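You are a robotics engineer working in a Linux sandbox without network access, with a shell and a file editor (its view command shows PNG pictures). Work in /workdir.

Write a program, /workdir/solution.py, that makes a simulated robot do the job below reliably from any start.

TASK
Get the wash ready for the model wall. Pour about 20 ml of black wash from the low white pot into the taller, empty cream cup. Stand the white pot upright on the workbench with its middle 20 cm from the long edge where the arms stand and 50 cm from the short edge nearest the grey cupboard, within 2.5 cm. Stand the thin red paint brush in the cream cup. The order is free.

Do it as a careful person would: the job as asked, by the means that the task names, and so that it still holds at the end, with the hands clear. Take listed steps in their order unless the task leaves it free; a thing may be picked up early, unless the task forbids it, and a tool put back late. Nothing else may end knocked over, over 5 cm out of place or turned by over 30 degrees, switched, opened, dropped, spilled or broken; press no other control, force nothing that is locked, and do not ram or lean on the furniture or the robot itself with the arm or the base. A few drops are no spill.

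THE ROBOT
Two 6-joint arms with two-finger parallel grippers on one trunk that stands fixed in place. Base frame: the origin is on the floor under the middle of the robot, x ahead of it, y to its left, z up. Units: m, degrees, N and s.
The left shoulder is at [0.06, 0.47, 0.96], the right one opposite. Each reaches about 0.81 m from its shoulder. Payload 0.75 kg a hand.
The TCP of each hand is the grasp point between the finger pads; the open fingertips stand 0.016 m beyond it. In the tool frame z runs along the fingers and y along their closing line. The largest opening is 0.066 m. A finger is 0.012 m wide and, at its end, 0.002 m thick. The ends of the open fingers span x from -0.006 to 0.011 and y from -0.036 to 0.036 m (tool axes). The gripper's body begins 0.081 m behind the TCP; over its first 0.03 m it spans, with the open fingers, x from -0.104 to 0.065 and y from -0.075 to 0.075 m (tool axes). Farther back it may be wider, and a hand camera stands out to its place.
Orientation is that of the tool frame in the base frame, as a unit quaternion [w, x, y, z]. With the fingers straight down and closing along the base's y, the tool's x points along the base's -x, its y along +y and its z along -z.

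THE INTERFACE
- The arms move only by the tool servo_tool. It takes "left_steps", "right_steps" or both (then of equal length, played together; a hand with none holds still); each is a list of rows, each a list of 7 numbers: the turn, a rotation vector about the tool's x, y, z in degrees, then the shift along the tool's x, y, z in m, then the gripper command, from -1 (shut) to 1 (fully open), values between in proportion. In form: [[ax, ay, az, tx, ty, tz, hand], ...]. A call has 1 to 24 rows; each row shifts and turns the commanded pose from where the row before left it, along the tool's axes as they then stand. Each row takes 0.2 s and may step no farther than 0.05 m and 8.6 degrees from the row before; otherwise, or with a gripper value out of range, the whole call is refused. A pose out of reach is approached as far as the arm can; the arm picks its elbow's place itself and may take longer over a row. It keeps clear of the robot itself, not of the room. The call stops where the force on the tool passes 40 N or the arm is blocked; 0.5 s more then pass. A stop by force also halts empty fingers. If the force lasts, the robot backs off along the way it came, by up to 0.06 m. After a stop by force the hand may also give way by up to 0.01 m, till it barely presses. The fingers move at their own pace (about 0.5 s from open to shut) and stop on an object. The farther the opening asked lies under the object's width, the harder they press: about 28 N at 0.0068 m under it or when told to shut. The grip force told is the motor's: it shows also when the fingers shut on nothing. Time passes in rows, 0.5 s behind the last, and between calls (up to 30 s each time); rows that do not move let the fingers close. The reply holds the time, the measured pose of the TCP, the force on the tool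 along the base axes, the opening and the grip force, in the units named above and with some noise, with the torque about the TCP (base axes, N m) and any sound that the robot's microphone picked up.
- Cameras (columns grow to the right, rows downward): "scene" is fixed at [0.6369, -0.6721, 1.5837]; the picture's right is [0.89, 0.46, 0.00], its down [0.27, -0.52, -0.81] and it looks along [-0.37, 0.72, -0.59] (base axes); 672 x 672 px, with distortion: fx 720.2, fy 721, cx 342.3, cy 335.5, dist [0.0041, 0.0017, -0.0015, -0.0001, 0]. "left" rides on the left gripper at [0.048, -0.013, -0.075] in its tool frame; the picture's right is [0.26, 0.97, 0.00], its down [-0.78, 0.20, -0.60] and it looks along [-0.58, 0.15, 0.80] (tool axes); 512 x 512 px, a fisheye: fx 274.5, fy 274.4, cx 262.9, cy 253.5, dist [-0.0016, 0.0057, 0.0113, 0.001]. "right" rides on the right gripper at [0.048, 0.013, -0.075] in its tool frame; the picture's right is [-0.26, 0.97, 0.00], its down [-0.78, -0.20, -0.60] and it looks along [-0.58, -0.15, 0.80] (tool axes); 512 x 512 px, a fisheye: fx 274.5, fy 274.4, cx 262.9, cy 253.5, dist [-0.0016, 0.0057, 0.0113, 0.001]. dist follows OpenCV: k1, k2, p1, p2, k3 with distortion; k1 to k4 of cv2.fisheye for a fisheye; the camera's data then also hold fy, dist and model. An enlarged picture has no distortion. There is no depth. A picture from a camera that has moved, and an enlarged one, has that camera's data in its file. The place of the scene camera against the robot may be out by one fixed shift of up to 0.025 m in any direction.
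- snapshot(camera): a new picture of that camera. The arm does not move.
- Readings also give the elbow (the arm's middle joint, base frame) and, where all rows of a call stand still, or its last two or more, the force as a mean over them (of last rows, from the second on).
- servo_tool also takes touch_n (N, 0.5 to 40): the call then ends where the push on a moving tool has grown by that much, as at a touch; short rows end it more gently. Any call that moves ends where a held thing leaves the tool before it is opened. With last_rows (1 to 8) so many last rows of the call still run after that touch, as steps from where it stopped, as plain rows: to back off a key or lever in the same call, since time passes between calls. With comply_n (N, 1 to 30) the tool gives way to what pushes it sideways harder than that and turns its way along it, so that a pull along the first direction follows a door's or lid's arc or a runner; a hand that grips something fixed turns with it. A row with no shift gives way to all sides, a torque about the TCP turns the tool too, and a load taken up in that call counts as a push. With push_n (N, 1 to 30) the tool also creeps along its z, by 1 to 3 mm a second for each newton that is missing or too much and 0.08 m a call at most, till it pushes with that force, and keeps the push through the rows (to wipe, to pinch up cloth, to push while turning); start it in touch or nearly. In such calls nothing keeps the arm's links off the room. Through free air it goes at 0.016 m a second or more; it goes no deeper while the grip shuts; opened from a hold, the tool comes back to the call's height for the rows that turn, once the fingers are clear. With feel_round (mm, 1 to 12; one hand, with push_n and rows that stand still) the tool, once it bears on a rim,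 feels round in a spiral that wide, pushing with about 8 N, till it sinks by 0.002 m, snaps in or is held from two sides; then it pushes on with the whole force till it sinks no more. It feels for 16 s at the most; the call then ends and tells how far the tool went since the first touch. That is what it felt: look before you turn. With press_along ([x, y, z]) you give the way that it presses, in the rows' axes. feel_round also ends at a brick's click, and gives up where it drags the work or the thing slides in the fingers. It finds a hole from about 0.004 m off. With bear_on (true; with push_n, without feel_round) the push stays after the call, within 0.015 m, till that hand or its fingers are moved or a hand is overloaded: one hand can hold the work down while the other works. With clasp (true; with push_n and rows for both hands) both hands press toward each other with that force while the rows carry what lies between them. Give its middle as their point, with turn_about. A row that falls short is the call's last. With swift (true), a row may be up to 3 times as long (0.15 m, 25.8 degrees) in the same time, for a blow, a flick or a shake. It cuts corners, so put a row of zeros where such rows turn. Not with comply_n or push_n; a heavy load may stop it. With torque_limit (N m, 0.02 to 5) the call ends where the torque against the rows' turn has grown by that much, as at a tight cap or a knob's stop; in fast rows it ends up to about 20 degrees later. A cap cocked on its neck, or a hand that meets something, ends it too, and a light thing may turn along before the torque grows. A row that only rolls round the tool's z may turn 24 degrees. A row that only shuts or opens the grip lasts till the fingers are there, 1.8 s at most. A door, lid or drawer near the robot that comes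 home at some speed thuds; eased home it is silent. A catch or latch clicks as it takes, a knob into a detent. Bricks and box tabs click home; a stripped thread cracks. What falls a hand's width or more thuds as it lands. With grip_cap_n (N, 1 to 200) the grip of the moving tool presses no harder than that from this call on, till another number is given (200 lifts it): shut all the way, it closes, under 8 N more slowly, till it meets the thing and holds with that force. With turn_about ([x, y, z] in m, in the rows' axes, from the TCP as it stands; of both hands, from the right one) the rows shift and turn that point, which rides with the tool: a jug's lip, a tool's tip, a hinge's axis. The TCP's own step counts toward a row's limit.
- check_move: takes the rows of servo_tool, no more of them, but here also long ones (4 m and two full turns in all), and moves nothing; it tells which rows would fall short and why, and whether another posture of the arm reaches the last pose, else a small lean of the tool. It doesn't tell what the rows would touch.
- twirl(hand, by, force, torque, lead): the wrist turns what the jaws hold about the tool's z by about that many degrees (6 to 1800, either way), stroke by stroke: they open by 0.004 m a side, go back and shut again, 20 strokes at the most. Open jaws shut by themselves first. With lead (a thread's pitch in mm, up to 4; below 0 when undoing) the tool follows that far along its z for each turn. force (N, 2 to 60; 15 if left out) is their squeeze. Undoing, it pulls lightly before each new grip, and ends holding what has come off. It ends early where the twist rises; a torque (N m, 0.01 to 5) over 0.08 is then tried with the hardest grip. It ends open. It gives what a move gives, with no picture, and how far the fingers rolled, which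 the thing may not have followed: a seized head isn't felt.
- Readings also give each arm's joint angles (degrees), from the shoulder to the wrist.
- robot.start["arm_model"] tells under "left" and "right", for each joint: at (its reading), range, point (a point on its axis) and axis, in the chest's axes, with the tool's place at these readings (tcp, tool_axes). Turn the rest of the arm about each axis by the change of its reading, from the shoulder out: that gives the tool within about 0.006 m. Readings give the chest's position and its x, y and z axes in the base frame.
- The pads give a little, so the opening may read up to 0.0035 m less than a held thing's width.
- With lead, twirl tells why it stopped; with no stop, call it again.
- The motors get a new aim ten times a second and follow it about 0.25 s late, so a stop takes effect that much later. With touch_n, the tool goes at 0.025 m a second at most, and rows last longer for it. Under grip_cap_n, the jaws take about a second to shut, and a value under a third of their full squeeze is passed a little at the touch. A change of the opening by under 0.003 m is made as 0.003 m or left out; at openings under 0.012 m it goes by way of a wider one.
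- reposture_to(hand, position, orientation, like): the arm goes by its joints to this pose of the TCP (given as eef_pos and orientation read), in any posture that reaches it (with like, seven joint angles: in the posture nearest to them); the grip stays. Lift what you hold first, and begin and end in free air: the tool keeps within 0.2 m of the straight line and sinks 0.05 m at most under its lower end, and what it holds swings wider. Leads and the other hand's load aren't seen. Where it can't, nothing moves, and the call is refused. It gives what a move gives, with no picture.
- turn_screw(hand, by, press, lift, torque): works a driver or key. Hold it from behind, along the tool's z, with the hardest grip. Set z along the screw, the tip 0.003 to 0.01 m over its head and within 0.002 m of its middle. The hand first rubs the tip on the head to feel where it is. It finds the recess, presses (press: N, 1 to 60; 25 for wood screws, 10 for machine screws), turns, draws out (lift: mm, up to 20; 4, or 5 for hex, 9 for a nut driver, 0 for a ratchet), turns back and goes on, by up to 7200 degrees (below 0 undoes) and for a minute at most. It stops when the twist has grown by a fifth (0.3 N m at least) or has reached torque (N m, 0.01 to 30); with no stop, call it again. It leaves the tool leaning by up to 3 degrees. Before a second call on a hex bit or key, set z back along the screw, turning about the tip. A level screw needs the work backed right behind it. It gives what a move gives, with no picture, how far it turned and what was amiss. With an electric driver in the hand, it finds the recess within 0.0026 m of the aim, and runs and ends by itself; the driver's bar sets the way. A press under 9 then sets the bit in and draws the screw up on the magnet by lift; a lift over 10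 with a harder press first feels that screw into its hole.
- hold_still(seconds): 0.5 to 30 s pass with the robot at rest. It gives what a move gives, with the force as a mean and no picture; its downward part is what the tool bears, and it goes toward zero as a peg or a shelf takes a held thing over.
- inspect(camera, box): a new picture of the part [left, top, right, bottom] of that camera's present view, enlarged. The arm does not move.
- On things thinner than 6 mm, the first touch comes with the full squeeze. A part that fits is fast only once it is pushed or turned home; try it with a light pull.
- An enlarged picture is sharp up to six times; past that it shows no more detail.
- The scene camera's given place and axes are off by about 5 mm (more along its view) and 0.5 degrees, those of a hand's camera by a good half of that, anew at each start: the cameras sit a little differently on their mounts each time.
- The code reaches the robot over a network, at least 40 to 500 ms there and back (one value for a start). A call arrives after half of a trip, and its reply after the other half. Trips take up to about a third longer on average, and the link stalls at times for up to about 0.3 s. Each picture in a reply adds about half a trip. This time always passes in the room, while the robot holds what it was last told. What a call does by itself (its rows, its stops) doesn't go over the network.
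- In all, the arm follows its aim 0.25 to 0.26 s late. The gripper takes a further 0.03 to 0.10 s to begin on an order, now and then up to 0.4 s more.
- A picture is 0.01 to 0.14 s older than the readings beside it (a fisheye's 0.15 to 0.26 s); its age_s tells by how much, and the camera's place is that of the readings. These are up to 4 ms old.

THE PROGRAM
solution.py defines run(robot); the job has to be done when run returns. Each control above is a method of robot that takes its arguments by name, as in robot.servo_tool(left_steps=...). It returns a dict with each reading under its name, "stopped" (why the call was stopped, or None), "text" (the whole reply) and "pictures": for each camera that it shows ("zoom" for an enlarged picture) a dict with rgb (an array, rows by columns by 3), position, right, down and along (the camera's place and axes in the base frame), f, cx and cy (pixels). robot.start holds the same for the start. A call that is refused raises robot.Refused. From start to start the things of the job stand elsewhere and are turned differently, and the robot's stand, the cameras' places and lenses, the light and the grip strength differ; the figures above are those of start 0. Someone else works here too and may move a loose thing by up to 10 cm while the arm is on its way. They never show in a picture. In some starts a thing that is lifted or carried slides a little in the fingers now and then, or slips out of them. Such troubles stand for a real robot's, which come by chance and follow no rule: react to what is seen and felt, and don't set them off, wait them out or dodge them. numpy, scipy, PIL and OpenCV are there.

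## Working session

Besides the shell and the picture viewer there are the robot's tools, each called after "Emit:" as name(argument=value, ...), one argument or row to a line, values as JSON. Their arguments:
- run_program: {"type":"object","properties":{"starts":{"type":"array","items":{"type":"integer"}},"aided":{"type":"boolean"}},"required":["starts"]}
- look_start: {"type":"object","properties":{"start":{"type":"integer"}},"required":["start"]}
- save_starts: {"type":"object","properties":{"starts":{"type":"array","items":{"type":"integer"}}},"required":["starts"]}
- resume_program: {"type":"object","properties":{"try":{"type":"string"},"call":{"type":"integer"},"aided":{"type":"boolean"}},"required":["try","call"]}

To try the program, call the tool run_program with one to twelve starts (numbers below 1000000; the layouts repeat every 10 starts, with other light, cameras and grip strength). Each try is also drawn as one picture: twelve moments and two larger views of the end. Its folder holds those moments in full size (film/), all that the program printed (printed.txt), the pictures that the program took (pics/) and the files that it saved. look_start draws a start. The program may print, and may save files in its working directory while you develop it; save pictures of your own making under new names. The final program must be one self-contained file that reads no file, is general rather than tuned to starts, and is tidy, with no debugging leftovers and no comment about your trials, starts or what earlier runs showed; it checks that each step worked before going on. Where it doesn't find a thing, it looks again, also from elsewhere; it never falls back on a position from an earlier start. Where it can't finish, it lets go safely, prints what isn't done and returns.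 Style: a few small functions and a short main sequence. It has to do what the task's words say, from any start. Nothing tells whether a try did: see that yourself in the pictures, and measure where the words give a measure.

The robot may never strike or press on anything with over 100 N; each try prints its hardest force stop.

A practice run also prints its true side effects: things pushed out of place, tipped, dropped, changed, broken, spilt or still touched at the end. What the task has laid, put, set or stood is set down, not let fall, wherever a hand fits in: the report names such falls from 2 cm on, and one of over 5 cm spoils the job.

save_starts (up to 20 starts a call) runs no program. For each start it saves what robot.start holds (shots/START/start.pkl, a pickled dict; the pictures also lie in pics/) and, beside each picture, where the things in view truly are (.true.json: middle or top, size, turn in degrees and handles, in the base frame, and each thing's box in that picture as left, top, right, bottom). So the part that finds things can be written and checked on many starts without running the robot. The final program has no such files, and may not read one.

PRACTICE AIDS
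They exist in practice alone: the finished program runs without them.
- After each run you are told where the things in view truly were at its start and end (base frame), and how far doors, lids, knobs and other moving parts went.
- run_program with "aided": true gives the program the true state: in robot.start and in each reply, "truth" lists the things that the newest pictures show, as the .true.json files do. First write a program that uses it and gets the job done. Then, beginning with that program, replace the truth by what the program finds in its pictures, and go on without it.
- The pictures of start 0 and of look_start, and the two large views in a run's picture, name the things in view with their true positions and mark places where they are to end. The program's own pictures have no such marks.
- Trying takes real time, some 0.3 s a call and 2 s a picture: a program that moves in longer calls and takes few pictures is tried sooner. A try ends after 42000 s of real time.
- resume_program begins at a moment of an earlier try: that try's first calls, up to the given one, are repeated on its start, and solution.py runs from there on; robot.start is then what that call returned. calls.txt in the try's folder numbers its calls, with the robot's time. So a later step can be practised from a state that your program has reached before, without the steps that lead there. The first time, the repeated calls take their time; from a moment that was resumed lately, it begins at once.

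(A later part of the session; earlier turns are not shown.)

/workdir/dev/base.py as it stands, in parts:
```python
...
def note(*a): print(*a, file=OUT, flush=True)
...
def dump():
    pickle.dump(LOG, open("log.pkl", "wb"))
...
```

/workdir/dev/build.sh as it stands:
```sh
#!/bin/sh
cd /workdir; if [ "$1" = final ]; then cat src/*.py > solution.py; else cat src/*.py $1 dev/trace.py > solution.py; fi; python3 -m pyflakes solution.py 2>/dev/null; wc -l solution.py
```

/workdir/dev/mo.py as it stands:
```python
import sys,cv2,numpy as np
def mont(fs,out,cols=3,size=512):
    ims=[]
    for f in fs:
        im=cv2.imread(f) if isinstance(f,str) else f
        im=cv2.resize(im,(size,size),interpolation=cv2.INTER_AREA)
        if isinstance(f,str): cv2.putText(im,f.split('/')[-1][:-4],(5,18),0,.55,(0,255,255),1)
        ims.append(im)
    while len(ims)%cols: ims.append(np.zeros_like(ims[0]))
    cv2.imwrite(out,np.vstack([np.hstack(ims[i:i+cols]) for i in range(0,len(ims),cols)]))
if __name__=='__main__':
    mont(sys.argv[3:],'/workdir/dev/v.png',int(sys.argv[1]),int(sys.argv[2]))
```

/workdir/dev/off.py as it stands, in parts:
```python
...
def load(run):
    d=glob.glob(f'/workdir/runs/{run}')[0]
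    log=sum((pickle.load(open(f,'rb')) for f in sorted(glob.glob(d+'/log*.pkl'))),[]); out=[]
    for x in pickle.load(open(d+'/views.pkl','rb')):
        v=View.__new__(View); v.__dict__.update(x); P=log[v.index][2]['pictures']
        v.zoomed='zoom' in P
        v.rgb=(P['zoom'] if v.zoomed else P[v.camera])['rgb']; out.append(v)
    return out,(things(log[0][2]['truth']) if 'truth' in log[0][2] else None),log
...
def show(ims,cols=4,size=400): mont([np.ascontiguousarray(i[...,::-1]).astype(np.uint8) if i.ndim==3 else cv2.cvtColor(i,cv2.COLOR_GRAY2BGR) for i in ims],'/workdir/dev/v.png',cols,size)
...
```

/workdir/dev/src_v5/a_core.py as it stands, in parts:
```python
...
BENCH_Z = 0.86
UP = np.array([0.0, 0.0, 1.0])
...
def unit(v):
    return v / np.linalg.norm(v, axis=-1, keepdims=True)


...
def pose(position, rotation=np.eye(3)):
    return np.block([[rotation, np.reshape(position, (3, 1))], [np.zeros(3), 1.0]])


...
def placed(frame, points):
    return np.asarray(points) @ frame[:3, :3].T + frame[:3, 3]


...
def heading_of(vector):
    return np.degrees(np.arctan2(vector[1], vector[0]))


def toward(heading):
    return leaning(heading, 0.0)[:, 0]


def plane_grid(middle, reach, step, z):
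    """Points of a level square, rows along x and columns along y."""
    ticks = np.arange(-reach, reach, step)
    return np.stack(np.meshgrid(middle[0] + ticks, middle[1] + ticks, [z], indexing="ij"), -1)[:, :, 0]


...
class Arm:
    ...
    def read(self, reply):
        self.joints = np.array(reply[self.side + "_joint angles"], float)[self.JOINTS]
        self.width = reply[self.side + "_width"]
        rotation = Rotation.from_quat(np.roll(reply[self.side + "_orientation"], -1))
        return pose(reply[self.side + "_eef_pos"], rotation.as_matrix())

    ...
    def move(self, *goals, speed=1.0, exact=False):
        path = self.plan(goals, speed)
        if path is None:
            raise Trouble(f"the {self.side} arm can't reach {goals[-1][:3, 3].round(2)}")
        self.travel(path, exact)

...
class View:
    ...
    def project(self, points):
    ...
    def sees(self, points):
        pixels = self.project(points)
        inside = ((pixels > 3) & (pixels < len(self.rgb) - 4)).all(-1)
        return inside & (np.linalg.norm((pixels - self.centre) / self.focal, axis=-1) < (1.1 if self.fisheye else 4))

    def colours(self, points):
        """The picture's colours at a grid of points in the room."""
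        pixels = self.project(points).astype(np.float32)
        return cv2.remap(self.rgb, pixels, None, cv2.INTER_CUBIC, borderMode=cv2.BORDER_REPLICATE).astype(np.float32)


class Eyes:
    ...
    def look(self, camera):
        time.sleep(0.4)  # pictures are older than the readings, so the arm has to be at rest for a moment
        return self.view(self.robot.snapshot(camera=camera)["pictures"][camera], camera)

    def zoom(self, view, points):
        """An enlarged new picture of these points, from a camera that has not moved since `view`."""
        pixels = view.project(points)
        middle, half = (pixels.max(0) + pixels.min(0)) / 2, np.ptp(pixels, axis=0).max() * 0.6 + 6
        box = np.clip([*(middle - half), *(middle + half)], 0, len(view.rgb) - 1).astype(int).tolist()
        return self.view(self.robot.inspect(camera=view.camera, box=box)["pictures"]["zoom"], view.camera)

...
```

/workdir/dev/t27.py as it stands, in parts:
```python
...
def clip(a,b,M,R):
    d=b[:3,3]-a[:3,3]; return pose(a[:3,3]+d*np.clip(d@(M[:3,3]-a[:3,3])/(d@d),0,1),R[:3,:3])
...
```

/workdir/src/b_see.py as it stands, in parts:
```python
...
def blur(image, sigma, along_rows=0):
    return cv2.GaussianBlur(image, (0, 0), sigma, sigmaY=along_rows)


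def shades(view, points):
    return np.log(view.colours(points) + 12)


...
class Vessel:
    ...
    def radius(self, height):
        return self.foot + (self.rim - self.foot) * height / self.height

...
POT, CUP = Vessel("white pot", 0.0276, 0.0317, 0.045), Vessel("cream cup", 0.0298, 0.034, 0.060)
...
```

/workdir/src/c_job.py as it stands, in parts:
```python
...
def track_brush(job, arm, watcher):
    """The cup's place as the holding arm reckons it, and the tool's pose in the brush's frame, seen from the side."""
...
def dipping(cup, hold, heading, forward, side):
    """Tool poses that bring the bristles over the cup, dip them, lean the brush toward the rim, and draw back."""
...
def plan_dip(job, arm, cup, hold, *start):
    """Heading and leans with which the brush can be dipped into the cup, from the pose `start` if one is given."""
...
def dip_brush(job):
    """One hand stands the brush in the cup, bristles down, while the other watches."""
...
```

```bash
cd /workdir; for s in 77 96 92; do echo "== $s"; grep -E "< track_brush" runs/033_start$s/notes.txt | cut -c15-150; done; tail -22 runs/033_start96/notes.txt | cut -c1-170
```

```text
== 77
0.3s (array([0.3841, 0.1302, 0.8601]), array([-0.0001,  0.    ,  0.0057,  0.    , -0.0234,  0.    ]))
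0.3s (array([0.3824, 0.1315, 0.8598]), array([ 0.0001, -0.    ,  0.0047,  0.    , -0.0282, -0.    ]))
0.2s (array([0.3788, 0.1363, 0.8603]), array([ 0.0047,  0.    ,  0.0021,  0.    , -0.156 , -0.    ]))
0.2s (array([0.38  , 0.1371, 0.8602]), array([ 0.0024,  0.    ,  0.0037, -0.    , -0.1505, -0.    ]))
0.3s (array([0.3842, 0.1302, 0.8602]), array([ 0.0136, -0.    ,  0.0087,  0.    , -0.2357, -0.    ]))
0.3s (array([0.3833, 0.1306, 0.8604]), array([ 0.0146, -0.    ,  0.0087,  0.    , -0.2355,  0.    ]))
0.3s (array([0.3799, 0.1357, 0.8607]), array([ 0.015 ,  0.    ,  0.0093, -0.    , -0.2211, -0.    ]))
0.3s (array([0.3832, 0.1338, 0.8595]), array([ 0.0137,  0.    ,  0.0094, -0.    , -0.2129,  0.    ]))
0.4s (array([0.3829, 0.1246, 0.8602]), array([ 0.0125, -0.    ,  0.0122, -0.    , -0.2432, -0.    ]))
0.3s (array([0.3826, 0.1257, 0.86  ]), array([ 0.0113,  0.    ,  0.0138,  0.    , -0.2446,  0.    ]))
== 96
0.3s (array([0.4231, 0.1751, 0.8592]), array([-0.0097,  0.    ,  0.0017, -0.    , -0.0111,  0.    ]))
0.3s (array([0.4253, 0.1742, 0.8595]), array([-0.0093, -0.    ,  0.0007,  0.    , -0.0202, -0.    ]))
== 92
0.2s (array([0.4403, 0.1812, 0.8595]), array([-0.0021,  0.    , -0.0041,  0.    , -0.0026,  0.    ]))
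0.2s (array([0.4419, 0.1797, 0.8591]), array([-0.001 ,  0.    , -0.0056, -0.    , -0.0015, -0.    ]))
0.3s (array([0.4398, 0.182 , 0.8595]), array([ 0.0093,  0.    , -0.0058,  0.    , -0.0482,  0.    ]))
0.4s (array([0.4394, 0.1817, 0.8594]), array([ 0.0092, -0.    , -0.008 , -0.    , -0.0422,  0.    ]))
0.4s (array([0.4394, 0.1817, 0.8597]), array([ 0.0161,  0.    , -0.0048,  0.    , -0.0254,  0.    ]))
0.3s (array([0.4381, 0.1832, 0.8594]), array([ 0.0146,  0.    , -0.0033,  0.    , -0.0279, -0.    ]))
0.3s (array([0.4393, 0.1821, 0.8593]), array([ 0.0134,  0.    , -0.0016, -0.    , -0.0231,  0.    ]))
0.2s (array([0.4395, 0.1823, 0.8592]), array([ 0.0134, -0.    , -0.0006, -0.    , -0.0251, -0.    ]))
 mv 146 left 305.4 [0.347 0.228 1.122] err [-0.9 -0.5  0.2] [ 0.1  0.1 -0.2] q [ 40. -17. 102.   0.  61.  -2.] dq [ 0.1 -0.  -0.1 -0.   0.2 -0. ] w 0.066
> find_brush
< find_brush 0.0s Brush(tip=array([0.4203, 0.1621, 0.9169]), along=array([0.0412, 0.1426, 0.9889]), handle=np.float64(0.14006277834489667))
   fit cream cup 147 [0.4065 0.179  0.8596] 0.98
   fit cream cup 147 [0.4065 0.179  0.8596] 0.98
< track_brush 0.3s (array([0.4253, 0.1742, 0.8595]), array([-0.0093, -0.    ,  0.0007,  0.    , -0.0202, -0.    ]))
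 mv 148 right 308.6 [0.425 0.164 0.999] err [ 2.  -1.5 -4.6] [-0.1  0.2 -0.1] q [  54.   46.   63.  123.   22. -127.] dq [-0.2  0.3  0.3  0.5  0.3 -0.5] w 0.0062
 mv 149 right 309.5 [0.423 0.167 1.   ] err [-0.5  1.1 -3.7] [-0.5  0.6 -0.2] q [  55.   46.   62.  121.   21. -125.] dq [ 0.2  0.3 -0.2 -0.9 -0.6  1.3] w 0.0062
 mv 150 right 310.4 [0.425 0.165 1.   ] err [ 1.8 -0.7 -3.5] [-0.2  0.4 -0.2] q [  55.   46.   63.  122.   22. -126.] dq [-0.1  0.3 -0.  -0.1 -0.1  0.3] w 0.0062
 mv 151 right 311.6 [0.424 0.165 0.999] err [ 1.1 -0.9 -4.7] [-0.3  0.3 -0.1] q [  55.   46.   63.  122.   22. -126.] dq [-0.1  0.3  0.2 -0.   0.1  0. ] w 0.0062
 mv 152 right 314.2 [0.442 0.16  0.988] err [ 3.  -0.9 -1.5] [ 0.3 -0.1 -0.4] q [  53.   49.   61.  123.   24. -116.] dq [-0.2  0.3 -0.1  1.2  0.1 -1.2] w 0.0062
 mv 153 right 316.3 [0.453 0.156 0.979] err [ 1.6 -1.4  0.6] [ 0.1  0.6 -0.3] q [  52.   50.   60.  122.   24. -105.] dq [-0.1 -0.2  0.2  0.2 -0.1  0.5] w 0.0062
 mv 154 right 318.2 [0.464 0.153 0.967] err [ 1.2 -0.6 -0.2] [-0.  -0.  -0.1] q [ 51.  52.  58. 121.  25. -96.] dq [-0.1  0.  -0.   0.  -0.  -0. ] w 0.0062
EXP seat 0 [[159, 160], [162, 163], [165, 166], [168, 169]] | 34.0,4.0,41.0 y-175 cup 411.0,177.0 y26.0 | 34.0,3.0,41.0 y-175 cup 411.0,177.0 y26.0 | [0.4064896101912185,
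 mv 170 right 341.3 [0.477 0.174 0.946] err [ 0.3 -0.9 -0.8] [ 0.1  0.3 -0.3] q [ 51.  61.  43. 102.  24. -67.] dq [-0.  -0.2  0.6  0.8 -0.1 -0.5] w 0.066
 mv 172 right 348.8 [0.428 0.188 1.045] err [-1.   1.1 -5.9] [-0.4  0.  -0. ] q [ 56.  49.  49.  94.  18. -96.] dq [ 0.2  0.3  0.3  0.6 -0.2 -0.8] w 0.0016
> track_brush
TROUBLE track_brush the brush is not in the fingers
EXP ended the brush is not in the fingers
 mv 173 left 352.8 [0.275 0.4   1.139] err [-4.7  0.5 -0.5] [ 0.5 -0.6  0.1] q [-24. -37. 121.  50.  92. -87.] dq [-0.6 -1.2  0.6 -0.2  0.3 -0.5] w 0.066
 mv 175 right 359.4 [ 0.274 -0.397  1.146] err [-6.5  2.5  6.4] [-0.9 -1.7 -0.1] q [-27. -39. 122.  54.  93. -90.] dq [-0.2 -2.1 -0.1 -0.   0.2  0.1] w 0.0016
EXTRA 176 {'heard': 'thud, thud'}
```

```bash
cd /workdir; cat > dev/t56.py <<'EOF'
exec(open('/workdir/dev/off.py').read())
import re,ast
D=[]
for s in [77,87,102,105,107,92,95,97,93,94,96,99]:
    views,T,log=load(f'033_start{s}'); V={v.index:v for v in views}
    for line in open(f'/workdir/runs/033_start{s}/notes.txt'):
        if not line.startswith('EXP seat'): continue
        n=int(line.split()[2]); idx=ast.literal_eval(re.search(r'\[\[.*\]\]',line).group()); cup=np.array(ast.literal_eval(line.split('|')[-1].strip()))
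        st=line.split('|')[2].split(); m=np.array(list(map(float,st[0].split(',')))); cyaw=float(st[-1][1:]); byaw=float(st[1][1:])
        grid=plane_grid(cup,0.075,0.0005,BENCH_Z)
        ims=[[V[i].colours(grid).clip(0,255).astype(np.uint8) for i in pair] for pair in idx]
        D.append(dict(s=s,n=n,cup=cup,m=m,cyaw=cyaw,byaw=byaw,ims=ims,pos=[V[i].position for i in idx[0]],sees=[V[i].sees(grid) for i in idx[0]],t=[log[p[0]][2].get('clock') for p in idx]))
pickle.dump(D,open('/workdir/dev/seats.pkl','wb'))
for d in D:
    grid=plane_grid(d['cup'],0.075,0.0005,BENCH_Z); out=[]
    for c in (0,1):
        rays=d['pos'][c]-grid; hid=np.zeros(grid.shape[:2],bool)
        for h in np.linspace(0,.06,13): hid|=np.linalg.norm((grid+rays*h/rays[...,2:]-d['cup'])[...,:2],axis=-1)<CUP.radius(h)+0.003
        tip=(grid-d['cup'])@unit(d['m']*[1,1,0])<0
        mask=~hid&tip&d['sees'][c]&(np.linalg.norm(grid-d['cup'],axis=-1)<0.07)
        L=[blur(np.log(i[c].astype(np.float32)+12).mean(-1),2.0) for i in d['ims']]
        r=[]
        for l in L[1:]:
            df=l-L[0]; df-=np.median(df[mask]) if mask.any() else 0; r.append('%4d'%((np.abs(df[mask])>0.15).sum()/4))
        out.append('%4d: '%(mask.sum()/4)+' '.join(r))
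    print(d['s'],d['n'],'tip az %4d'%heading_of(-d['m']),'rel %4d'%((heading_of(-d['m'])-d['cyaw']+180)%360-180),' | '.join(out))
print(D[0]['t'])
EOF
OMP_NUM_THREADS=1 python3 dev/t56.py
```

```text
77 0 tip az  -64 rel  128 5950:    0    0    0 | 2171:    0    0    0
77 1 tip az  163 rel   -4 2782:    0    0    0 | 5878:    0    0    0
77 2 tip az  -90 rel  103 5590:    0    0    0 | 2637:    0    0    0
77 3 tip az  135 rel  -31 2770:    0    0    0 | 5954:    0    0    0
77 4 tip az -110 rel   87 4900:    0    0    0 | 3320:    0    0    0
87 0 tip az  -61 rel  131 5995:    0    0    0 | 2164:    0    0    0
87 1 tip az  154 rel  -16 2933:    0    0    0 | 5929:    0    0    0
87 2 tip az  -83 rel   92 5985:    0    0    0 | 2492:    0    0    0
87 3 tip az  163 rel  -19 3094:    0    0    0 | 5864:    0    0    0
102 0 tip az  -73 rel    1 5997:   41   65   84 | 2471:    9   27   58
102 1 tip az  174 rel -108 3440:    0    0    0 | 5858:  220  356  526
102 2 tip az  -81 rel   -2 5988:    0    0    0 | 2705:    0    0    0
105 0 tip az  -64 rel  -45 5591:  283  456  773 | 2165:  103  278  319
105 1 tip az  153 rel  177 2819:    0    0    0 | 5918:    0    0    0
107 0 tip az  -62 rel  130 5961:   40  112  244 | 2184:    0    0   31
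107 1 tip az  163 rel   -3 2773:    0    0    0 | 5888:    0    0    0
107 2 tip az  -91 rel  100 5585:    0    0    0 | 2686:    0    0    0
107 3 tip az  171 rel    0 2808:    0    0    0 | 5781:    0    0    0
107 4 tip az  126 rel  -38 2754:    0    0    0 | 5969:    0    0    0
107 5 tip az  -96 rel  100 5419:    0    0    0 | 2860:    0    0    0
92 0 tip az  -73 rel    1 5907:    0    0    0 | 2430:    0    0    0
92 1 tip az  150 rel -133 2849:    0    0    0 | 5982:    0    0    0
92 2 tip az  -54 rel   21 5984:    0    0    0 | 2166:    0    0    0
92 3 tip az  137 rel -146 2847:    0    0    0 | 5971:    0    0    0
95 0 tip az  -66 rel  -47 5905:    0    0    0 | 2168:    0    0    0
95 1 tip az  169 rel -171 2752:    0    0    0 | 5712:    0    0    0
97 0 tip az  -62 rel  130 3280:    0    0    0 | 2195:    0    0    2
97 1 tip az  153 rel  -13 4517:    0    0    0 | 5951:    0    0    0
97 2 tip az  166 rel   -1 4081:   55  251  726 | 5858:   76  265  632
97 3 tip az  -88 rel  104 3019:    0    0    0 | 2615:    0    0    0
97 4 tip az  -72 rel  120 3120:    0    0    0 | 2292:    0    0    0
97 5 tip az  146 rel  -25 4755:    0    0    0 | 5976:    0    0    0
93 0 tip az -173 rel    0 2785:    0    0    0 | 5479:    0    0    0
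93 1 tip az  -18 rel  154 5701:    0    0    0 | 2190:    0    0    0
93 2 tip az -166 rel    6 2766:    0    0    0 | 5278:    0    0    0
93 3 tip az  -49 rel  112 4652:    0    0    0 | 2127:    0    0    0
93 4 tip az  175 rel  -24 2860:    0    0    0 | 5746:    0    0    0
93 5 tip az  -20 rel  136 5602:    0    0    0 | 2171:    0    0    0
93 6 tip az  -54 rel   99 4470:    0    0    0 | 2145:    0    0    0
94 0 tip az -169 rel  -63 4044:    0    0    0 | 5484:    0    0    0
94 1 tip az  -41 rel   51 4137:    0    0    0 | 2109:    0    0    0
94 2 tip az  -36 rel   55 4253:    0    0    0 | 2107:    0    0    0
94 3 tip az -154 rel  -64 3758:    0    0    0 | 4937:    0    0    0
96 0 tip az -174 rel  159 3424:    0    0    0 | 5622:    0    0    0
99 0 tip az  -64 rel  -29 3064:    0    0    0 | 2189:    0    0    0
99 1 tip az  155 rel -168 4558:    0    0    0 | 5943:    0    0    0
99 2 tip az  -90 rel  -54 2868:    0    0    0 | 2660:    0    0    0
99 3 tip az  -42 rel  -25 3695:    0    0    0 | 2100:    0    0    0
99 4 tip az  -41 rel  -26 3753:    0    0    0 | 2102:    0    0    0
99 5 tip az  126 rel  141 5510:    0    0    0 | 5956:    0    0    0
[None, None, None, None]
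```

```bash
cd /workdir; cat > dev/t57.py <<'EOF'
exec(open('/workdir/dev/off.py').read())
D=pickle.load(open('/workdir/dev/seats.pkl','rb')); ims=[]
for s,n,c in [(102,0,0),(102,1,1),(105,0,0),(107,0,0),(97,2,1)]:
    d=[d for d in D if (d['s'],d['n'])==(s,n)][0]
    for i in d['ims']:
        im=i[c].copy(); p=150-unit(d['m'][:2])*60; cv2.circle(im,(int(p[1]),int(p[0])),3,(0,0,255),-1); ims.append(im)
show(ims,4,260)
EOF
OMP_NUM_THREADS=1 python3 dev/t57.py; sed -n 150,172p runs/033_start105/calls.txt | cut -c1-110
```

```text
150 307.5 s servo_tool
151 308.4 s servo_tool
152 309.4 s servo_tool
153 310.3 s servo_tool
154 312.9 s servo_tool
155 314.9 s servo_tool
156 317.1 s servo_tool
157 319.2 s servo_tool
158 321.1 s servo_tool
159 321.7 s snapshot
160 322.4 s snapshot
161 322.7 s inspect
162 323.1 s inspect
163 325.9 s hold_still
164 326.1 s inspect
165 326.4 s inspect
166 331.2 s hold_still
167 331.4 s inspect
168 331.6 s inspect
169 338.4 s hold_still
170 338.6 s inspect
171 338.9 s inspect
172 340.7 s servo_tool
```

View /workdir/dev/v.png

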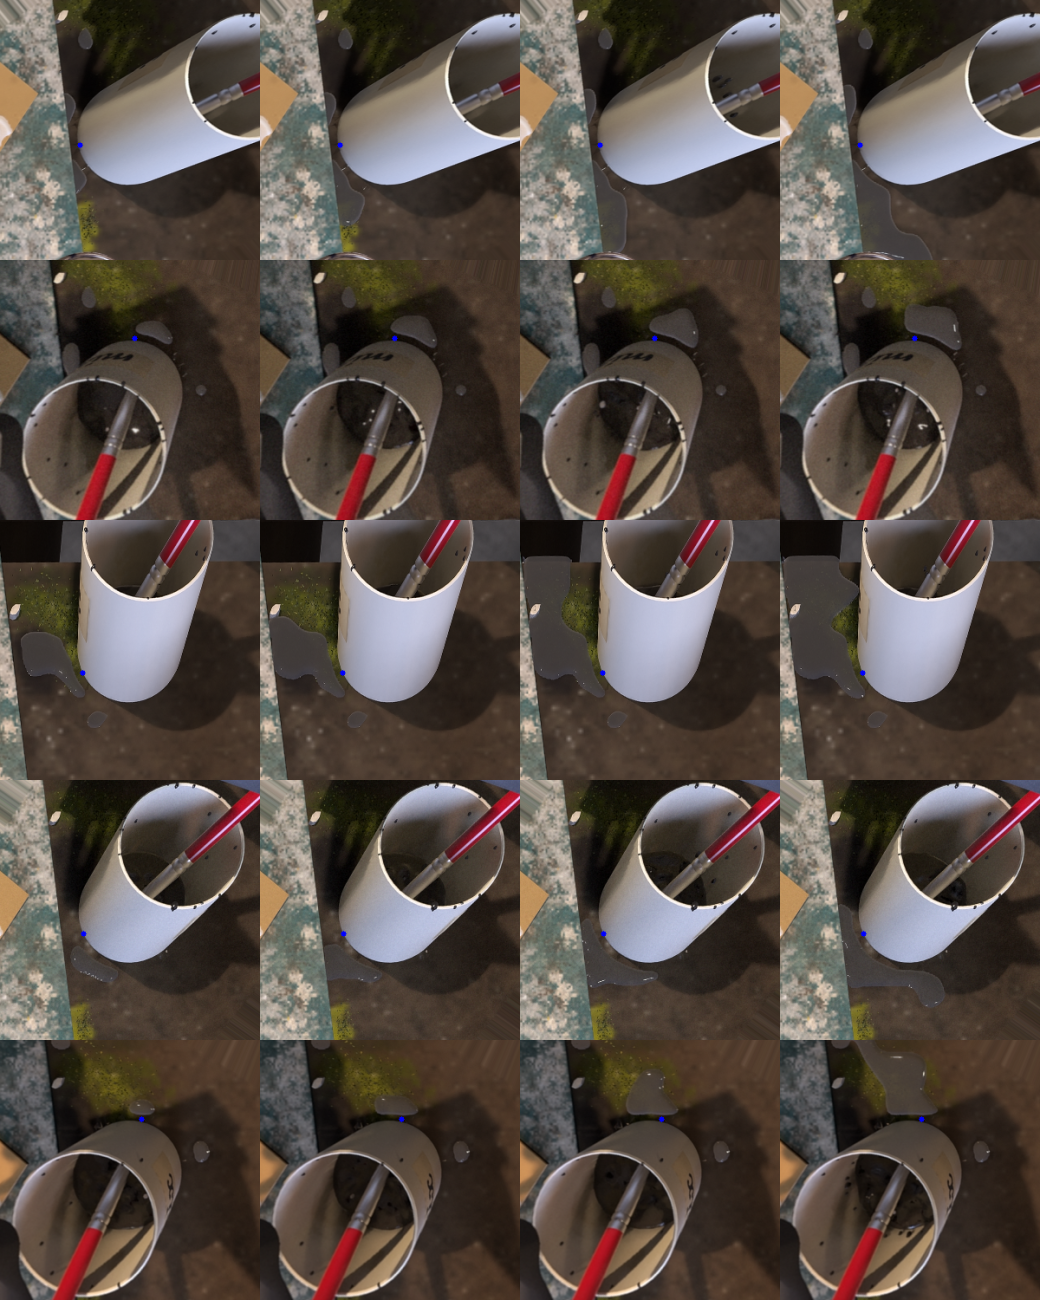

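```bash
cd /workdir; cat > dev/t58.py <<'EOF'
exec(open('/workdir/dev/off.py').read())
D=pickle.load(open('/workdir/dev/seats.pkl','rb')); ims=[]; rows=[]
LEAK=[(102,0),(102,1),(105,0),(107,0),(97,2)]
for d in D:
    grid=plane_grid(d['cup'],0.075,0.0005,BENCH_Z); c=1
    rays=d['pos'][c]-grid
    mask=np.linalg.norm((grid+rays*.06/rays[...,2:]-d['cup'])[...,:2],axis=-1)<0.028
    L=[blur(np.log(i[c].astype(np.float32)+12).mean(-1),1.2) for i in d['ims']]
    r=[]
    for a,b in zip(L,L[1:]):
        df=b-a; df-=np.median(df[mask]); r.append(int((np.abs(df[mask])>0.15).sum()))
    tip=d['m'][:2]+59*toward(d['byaw'])[:2]
    rows.append((round((heading_of(tip)-d['cyaw'])%360,1),(d['s'],d['n']) in LEAK,round((d['byaw']-heading_of(tip)+180)%360-180,1),round(np.hypot(*tip),1)))
    print('%d/%d%s %s'%(d['s'],d['n'],'*' if (d['s'],d['n']) in LEAK else '',r),end='; ')
print()
for N in (8,10,12,14,16,18,20,24,32):
    a=np.array([r[0] for r in rows]); z=np.exp(1j*np.radians(a)*N); lk=np.array([r[1] for r in rows])
    print(N,'all %.2f @%d'%(abs(z.mean()),np.angle(z.mean(),1)),'leak %.2f @%d'%(abs(z[lk].mean()),np.angle(z[lk].mean(),1)))
print([r for r in rows if r[1]]); print(np.sort([r[2] for r in rows]))
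EOF
OMP_NUM_THREADS=1 python3 dev/t58.py | sed 's/np.float64//g'
```

```text
77/0 [1341, 788, 1131]; 77/1 [0, 0, 0]; 77/2 [3, 3, 2]; 77/3 [0, 0, 0]; 77/4 [1, 5, 7]; 87/0 [1213, 1134, 1641]; 87/1 [0, 3, 0]; 87/2 [1491, 1895, 1647]; 87/3 [0, 0, 0]; 102/0* [1246, 1759, 1640]; 102/1* [1436, 1308, 1411]; 102/2 [31, 17, 15]; 105/0* [1460, 1466, 1504]; 105/1 [1553, 1611, 1185]; 107/0* [1160, 1596, 1390]; 107/1 [618, 1165, 1042]; 107/2 [0, 9, 17]; 107/3 [0, 0, 3]; 107/4 [0, 0, 0]; 107/5 [3, 4, 12]; 92/0 [1534, 1937, 1684]; 92/1 [1688, 2099, 1667]; 92/2 [1578, 1387, 1185]; 92/3 [1540, 1300, 1051]; 95/0 [1087, 864, 1316]; 95/1 [1035, 1009, 1262]; 97/0 [1018, 1041, 1303]; 97/1 [1207, 1464, 1090]; 97/2* [616, 944, 1704]; 97/3 [0, 0, 0]; 97/4 [0, 0, 0]; 97/5 [1288, 1363, 1182]; 93/0 [1629, 1794, 1722]; 93/1 [791, 1653, 1659]; 93/2 [1149, 1829, 1488]; 93/3 [0, 0, 0]; 93/4 [0, 0, 0]; 93/5 [4, 0, 0]; 93/6 [0, 0, 0]; 94/0 [1131, 1288, 1252]; 94/1 [1409, 1072, 1639]; 94/2 [1556, 1758, 2009]; 94/3 [0, 0, 1]; 96/0 [1150, 1261, 1513]; 99/0 [1408, 1731, 2077]; 99/1 [1988, 2618, 2538]; 99/2 [0, 0, 0]; 99/3 [0, 0, 0]; 99/4 [0, 0, 0]; 99/5 [0, 0, 0]; 
8 all 0.21 @152 leak 0.53 @95
10 all 0.03 @46 leak 0.08 @79
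12 all 0.10 @-58 leak 0.75 @-64
14 all 0.24 @11 leak 0.71 @-72
16 all 0.11 @-31 leak 0.53 @-131
18 all 0.07 @-3 leak 0.33 @-134
20 all 0.14 @-10 leak 0.41 @23
24 all 0.12 @-153 leak 0.28 @-112
32 all 0.10 @-11 leak 0.22 @-131
[((18.8), True, (-9.8), (25.2)), ((233.4), True, (10.6), (25.6)), ((329.5), True, (-8.5), (25.0)), ((146.5), True, (-9.5), (24.7)), ((354.5), True, (2.5), (24.1))]
[-13.  -12.6 -11.8 -10.1  -9.8  -9.8  -9.8  -9.5  -8.6  -8.5  -8.1  -8.1  -8.1  -7.2  -5.9  -4.9  -3.3  -2.8  -2.7  -2.6  -2.4  -2.3  -2.2  -2.1  -2.   -2.   -1.8  -1.7  -1.2  -0.6  -0.5  -0.5  -0.4
   0.1   0.2   0.3   0.8   1.9   2.5   2.5   2.7   2.8   3.2   3.7   4.8   6.8   7.1   8.5   9.6  10.6]
```

```bash
cd /workdir; cat > dev/t59.py <<'EOF'
exec(open('/workdir/dev/off.py').read())
import re,ast
ims=[]
for s,ns in [(87,(0,1,2,3)),(97,(1,3,4,5)),(93,(0,2,3,4))]:
    views,T,log=load(f'033_start{s}'); V={v.index:v for v in views}
    L=[l for l in open(f'/workdir/runs/033_start{s}/notes.txt') if l.startswith('EXP seat')]
    for n in ns:
        line=L[n]; idx=ast.literal_eval(re.search(r'\[\[.*\]\]',line).group()); cup=np.array(ast.literal_eval(line.split('|')[-1].strip()))
        v=V[idx[2][1]]; px=v.project(cup+CUP.mouth); m=px.mean(0); h=np.ptp(px,axis=0).max()*.55; k=150/h
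        im=cv2.warpAffine(v.rgb,np.array([[k,0,(h-m[0])*k],[0,k,(h-m[1])*k]]),(300,300),flags=cv2.INTER_CUBIC)
        ims.append((255*(im/255.)**.6))
show(ims,4,300)
EOF
OMP_NUM_THREADS=1 python3 dev/t59.py
```

```text
(no output)
```

View /workdir/dev/v.png

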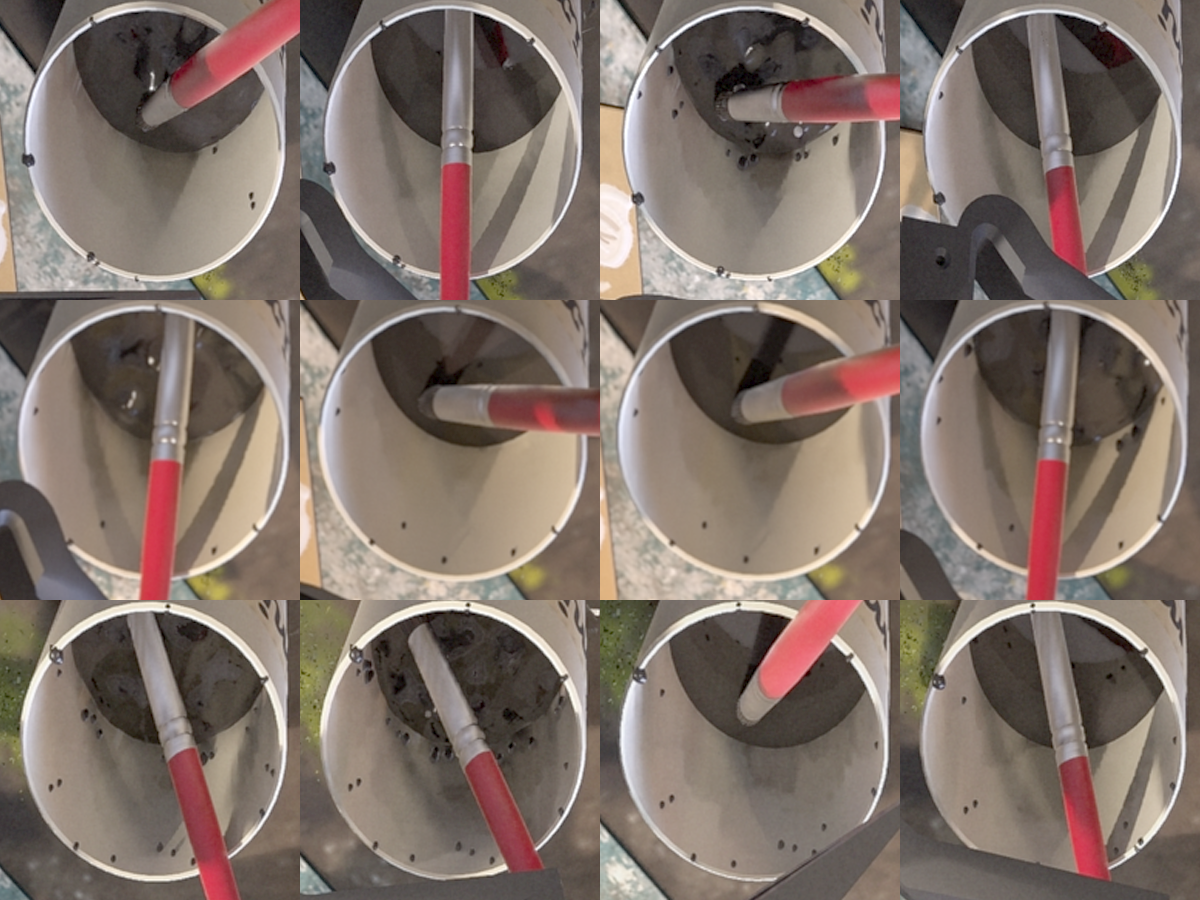

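```bash
cd /workdir; cat > dev/t60.py <<'EOF'
exec(open('/workdir/dev/off.py').read())
import re,ast
ims=[]
for s in [87,97,93,99]:
    views,T,log=load(f'033_start{s}'); V={v.index:v for v in views}
    txt=open(f'/workdir/runs/033_start{s}/notes.txt').read().split('EXP seat')[0]
    F={}
    for m in re.finditer(r'fit cream cup (\d+) \[(.*?)\] ([\d.]+)',txt): F[int(m[1])]=np.array(m[2].split(),float)
    Z=[i for i in F if V[i].zoomed and V[i].camera=='left'][1:]
    last=max(F)
    clock=lambda i:next(log[j][2]['clock'] for j in range(i,0,-1) if log[j][2].get('clock'))
    print(s,[(i,clock(i)) for i in Z+[last]])
    for i in Z[:1]+Z[-1:]+[last]:
        v=V[i]; px=v.project(F[i]+CUP.mouth); m=px.mean(0); h=np.ptp(px,axis=0).max()*.55; k=150/h
        im=cv2.warpAffine(v.rgb,np.array([[k,0,(h-m[0])*k],[0,k,(h-m[1])*k]]),(300,300),flags=cv2.INTER_CUBIC)
        ims.append((255*(im/255.)**.6))
show(ims,6,220)
EOF
OMP_NUM_THREADS=1 python3 dev/t60.py
```

```text
87 [(107, 221.6), (143, 274.3), (155, 295.5)]
97 [(102, 238.2), (158, 339.0), (170, 363.7)]
93 [(100, 219.4), (175, 343.6), (187, 365.7)]
99 [(101, 234.1), (136, 294.4), (147, 316.5)]
```

View /workdir/dev/v.png

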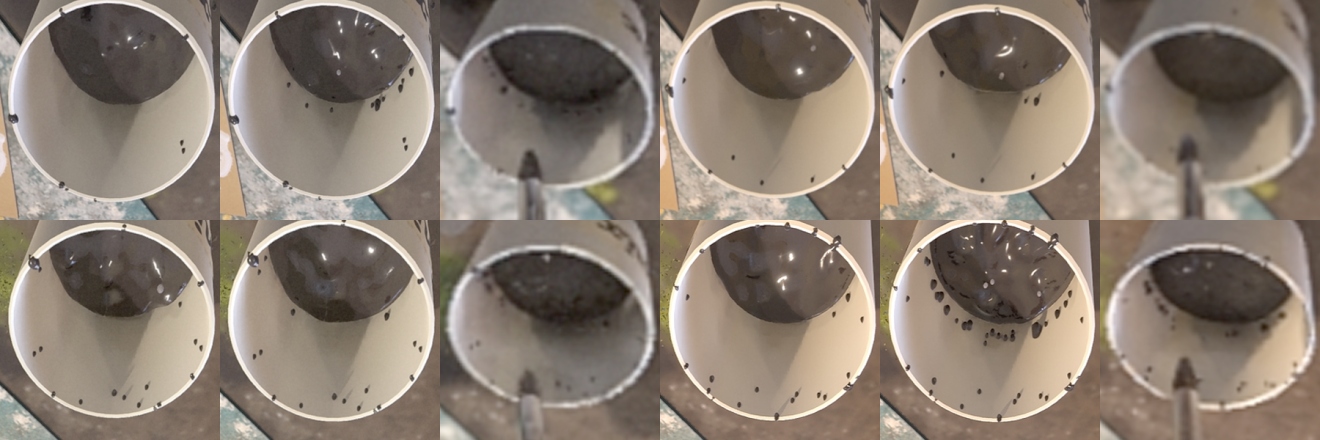

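```bash
cd /workdir; cat > dev/t61.py <<'EOF'
exec(open('/workdir/dev/off.py').read())
import re,ast
ims=[[],[],[],[]]
for s in [77,87,102,105,107,92,95,94]:
    views,T,log=load(f'033_start{s}'); V={v.index:v for v in views}
    txt=open(f'/workdir/runs/033_start{s}/notes.txt').read().split('EXP seat')[0]
    for name,ves,picks in (('white pot',POT,((0,0),(1,1))),('cream cup',CUP,((1,2),(-1,3)))):
        F={}
        for m in re.finditer(r'fit %s (\d+) \[(.*?)\] ([\d.]+)'%name,txt): F[int(m[1])]=np.array(m[2].split(),float)
        Z=[i for i in F if V[i].zoomed and V[i].camera=='left']
        for z,row in picks:
            i=Z[z]; v=V[i]; px=v.project(F[i]+ves.mouth); m=px.mean(0); h=np.ptp(px,axis=0).max()*.52; k=150/h
            im=cv2.warpAffine(v.rgb,np.array([[k,0,(h-m[0])*k],[0,k,(h-m[1])*k]]),(300,300),flags=cv2.INTER_CUBIC)
            ims[row].append((255*(im/255.)**.6))
show(sum(ims,[]),8,170)
EOF
OMP_NUM_THREADS=1 python3 dev/t61.py
```

```text
(no output)
```

View /workdir/dev/v.png

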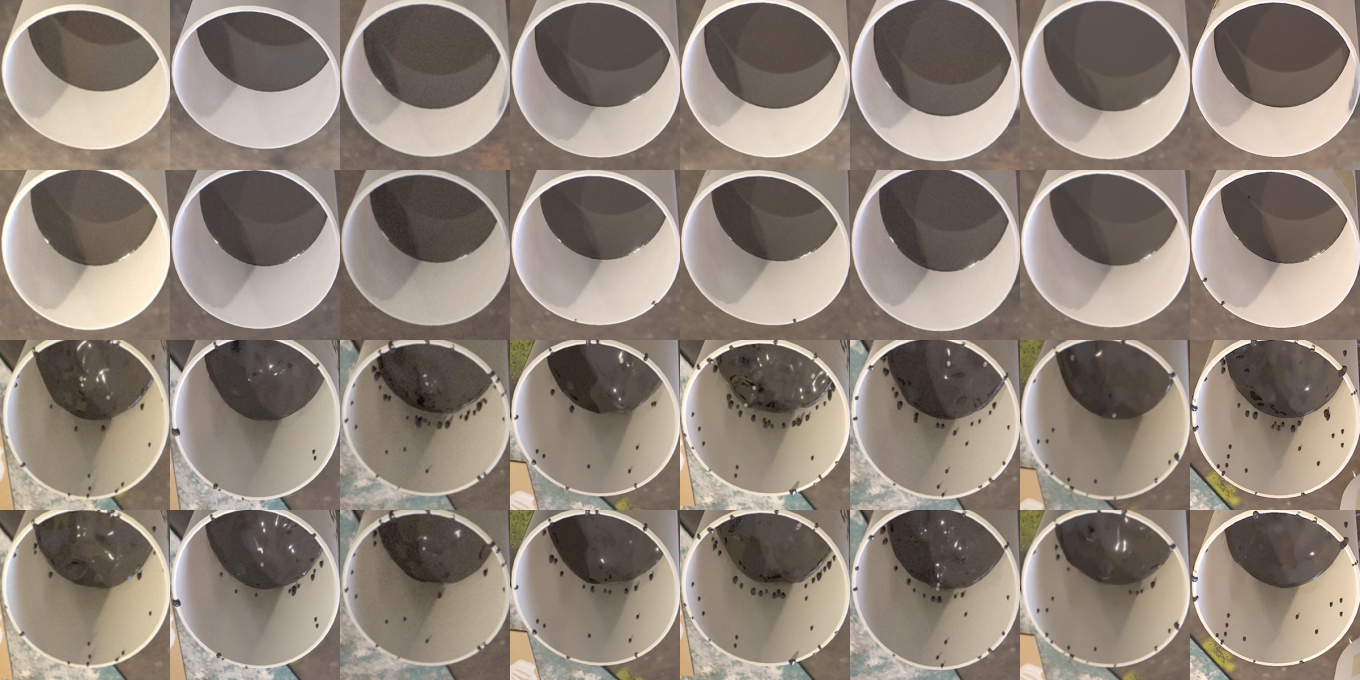

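```bash
cd /workdir; cat > dev/t62.py <<'EOF'
exec(open('/workdir/dev/off.py').read())
import re,ast
ims=[[],[]]
for s,n in [(77,1),(87,1),(87,3),(102,2),(107,2),(97,3),(93,3),(94,3),(99,2),(87,2),(97,5),(92,2)]:
    views,T,log=load(f'033_start{s}'); V={v.index:v for v in views}
    txt=open(f'/workdir/runs/033_start{s}/notes.txt').read().split('EXP seat')[n]
    F={}
    for m in re.finditer(r'fit cream cup (\d+) \[(.*?)\] ([\d.]+)',txt): F[int(m[1])]=np.array(m[2].split(),float)
    for row,i in enumerate([min(F),max(F)]):
        v=V[i]; px=v.project(F[i]+CUP.mouth); m=px.mean(0)-[0,8]; h=np.ptp(px,axis=0).max()*.5; k=150/h
        im=cv2.warpAffine(v.rgb,np.array([[k,0,(h-m[0])*k],[0,k,(h-m[1])*k]]),(300,300),flags=cv2.INTER_CUBIC)
        ims[row].append((255*(im/255.)**.6))
show(ims[0][:6]+ims[1][:6]+ims[0][6:]+ims[1][6:],6,200)
EOF
OMP_NUM_THREADS=1 python3 dev/t62.py
```

```text
(no output)
```

View /workdir/dev/v.png

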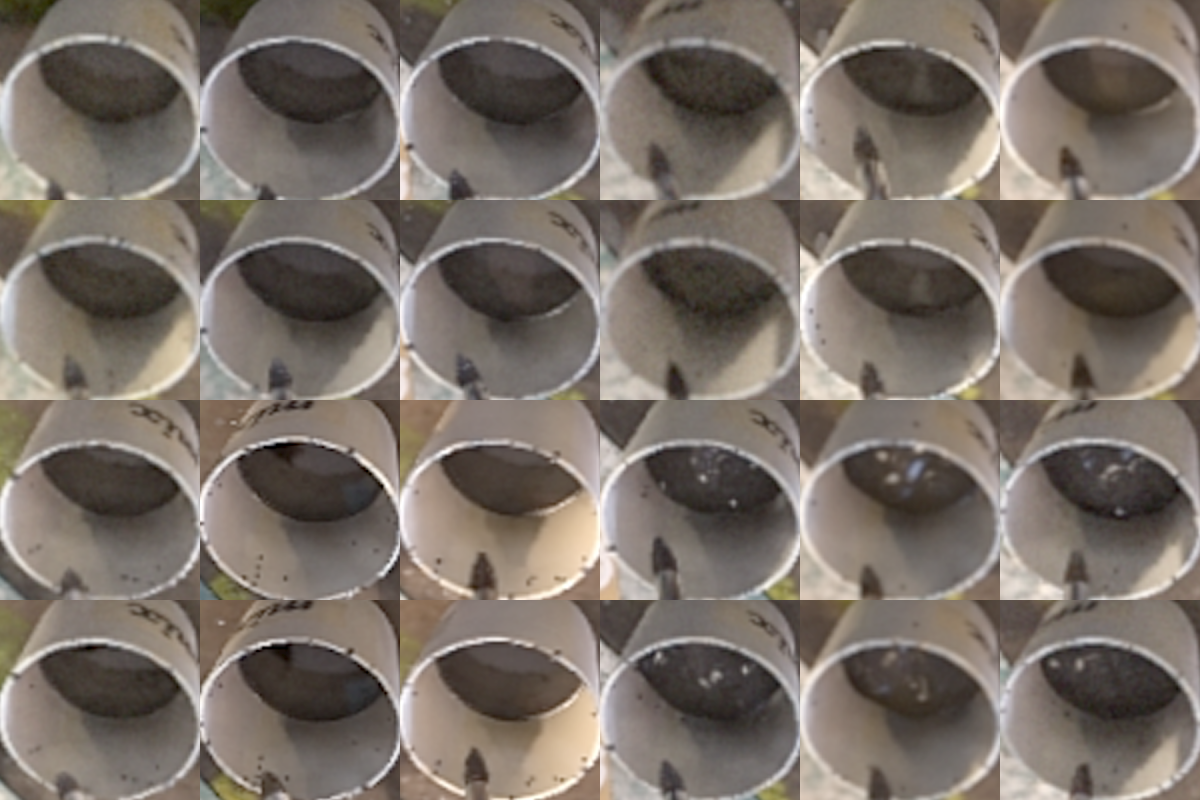

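```bash
cd /workdir; cp -r src dev/src_v6a; cat > dev/exp3.py <<'EOF'


# ---- experiment: what lets the wash settle (aided, for measuring)
SEATS = 1
def _T(job):
    T = job.robot.log[-1][2]["truth"]; T = {t["name"]: t for t in (T if isinstance(T, list) else T["things"])}
    return T.get("red paint brush"), T.get("mixing cup")
def _state(job):
    b, c = _T(job)
    if not b or not c: return "?"
    return "z%d c%d,%d,%d" % (round(1000 * b["foot_top_z"][0] - 860), round(c["centre"][0] * 1000), round(c["centre"][1] * 1000), c["yaw"])
def _ripple(job, view):
    cup = job.places[CUP]
    grid = plane_grid(cup, 0.028, 0.0004, BENCH_Z + 0.06); mask = np.linalg.norm((grid - cup)[..., :2], axis=-1) < 0.028
    a, b = (blur(shades(job.eyes.zoom(view, cup + CUP.mouth), grid).mean(-1), 1.2) for _ in range(2))
    d = (b - a)[mask]
    return int((np.abs(d - np.median(d)) > 0.15).sum())
def wash_runs_out(job, watcher):
    view = job.eyes.look(watcher.side)
    note("EXP released", _ripple(job, view), _state(job))
    job.robot.hold_still(seconds=10)
    note("EXP later", _ripple(job, view), _state(job))
    return False
_seat = seat_brush
def seat_brush(job, arm, watcher):
    cup, hold = track_brush(job, arm, watcher)
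    way = plan_dip(job, arm, cup, hold, arm.tool)
    arm.move(*dipping(cup, hold, *way)[:2], speed=0.3, exact=True)
    cup, hold = track_brush(job, arm, watcher)
    view = job.eyes.look(watcher.side)
    b, c = _T(job)
    offset = placed(arm.tool @ np.linalg.inv(hold), [0, 0, 0.09]) - b["centre"]
    true = np.array(c["centre"]) - 0.03 * UP + offset
    note("EXP off", ((cup - true) * 1000).round(1))
    axes = (dipping(cup, hold, *way).dipped @ np.linalg.inv(hold))[:3, :3]
    across, ahead = axes[:, 1], np.cross(axes[:, 1], UP)
    at = lambda z, a=0.0, f=0.0: pose(true + z * UP + a * across + f * ahead, axes) @ hold
    def measure(name, wait=2.0):
        job.robot.hold_still(seconds=wait)
        r = _ripple(job, view); note("EXP", name, r, _state(job)); return r
    try:
        arm.move(at(0.03), speed=0.3, exact=True); measure("start")
        arm.move(at(0.006), speed=0.15); measure("dipped", 8)
        arm.move(at(0.03), speed=0.4); measure("out")
        arm.move(at(0.006), speed=0.15)
        arm.move(*(at(0.006, 0.012 * np.cos(t), 0.012 * np.sin(t)) for t in np.arange(0, 12.6, 0.6)), at(0.006), speed=1.0); measure("stirred")
        arm.move(at(0.03), speed=0.4); measure("out")
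        arm.move(at(0.008), speed=0.2); arm.move(at(-0.002), speed=0.08); measure("pressed")
        arm.move(at(0.03), speed=0.3); measure("out")
        for sign in (1, -1, 1, -1):
            now = (np.array(_T(job)[1]["centre"]) - c["centre"]) @ across
            arm.move(at(0.02, now + sign * 0.02), speed=0.3); arm.move(at(0.02, now + sign * 0.032), speed=0.1)
            if sign > 0: measure("touching")
            arm.move(at(0.025, now), speed=0.3); measure("nudged")
    except (Trouble, TypeError) as e:
        note("EXP ended", e)
    arm.move(at(0.03), at(0.08), speed=0.3)
    return _seat(job, arm, watcher)
def stand_brush(job):
    dip_brush(job)
def stand_pot(job):
    pass
EOF
dev/build.sh dev/exp3.py
```

```text
1226 solution.py
```

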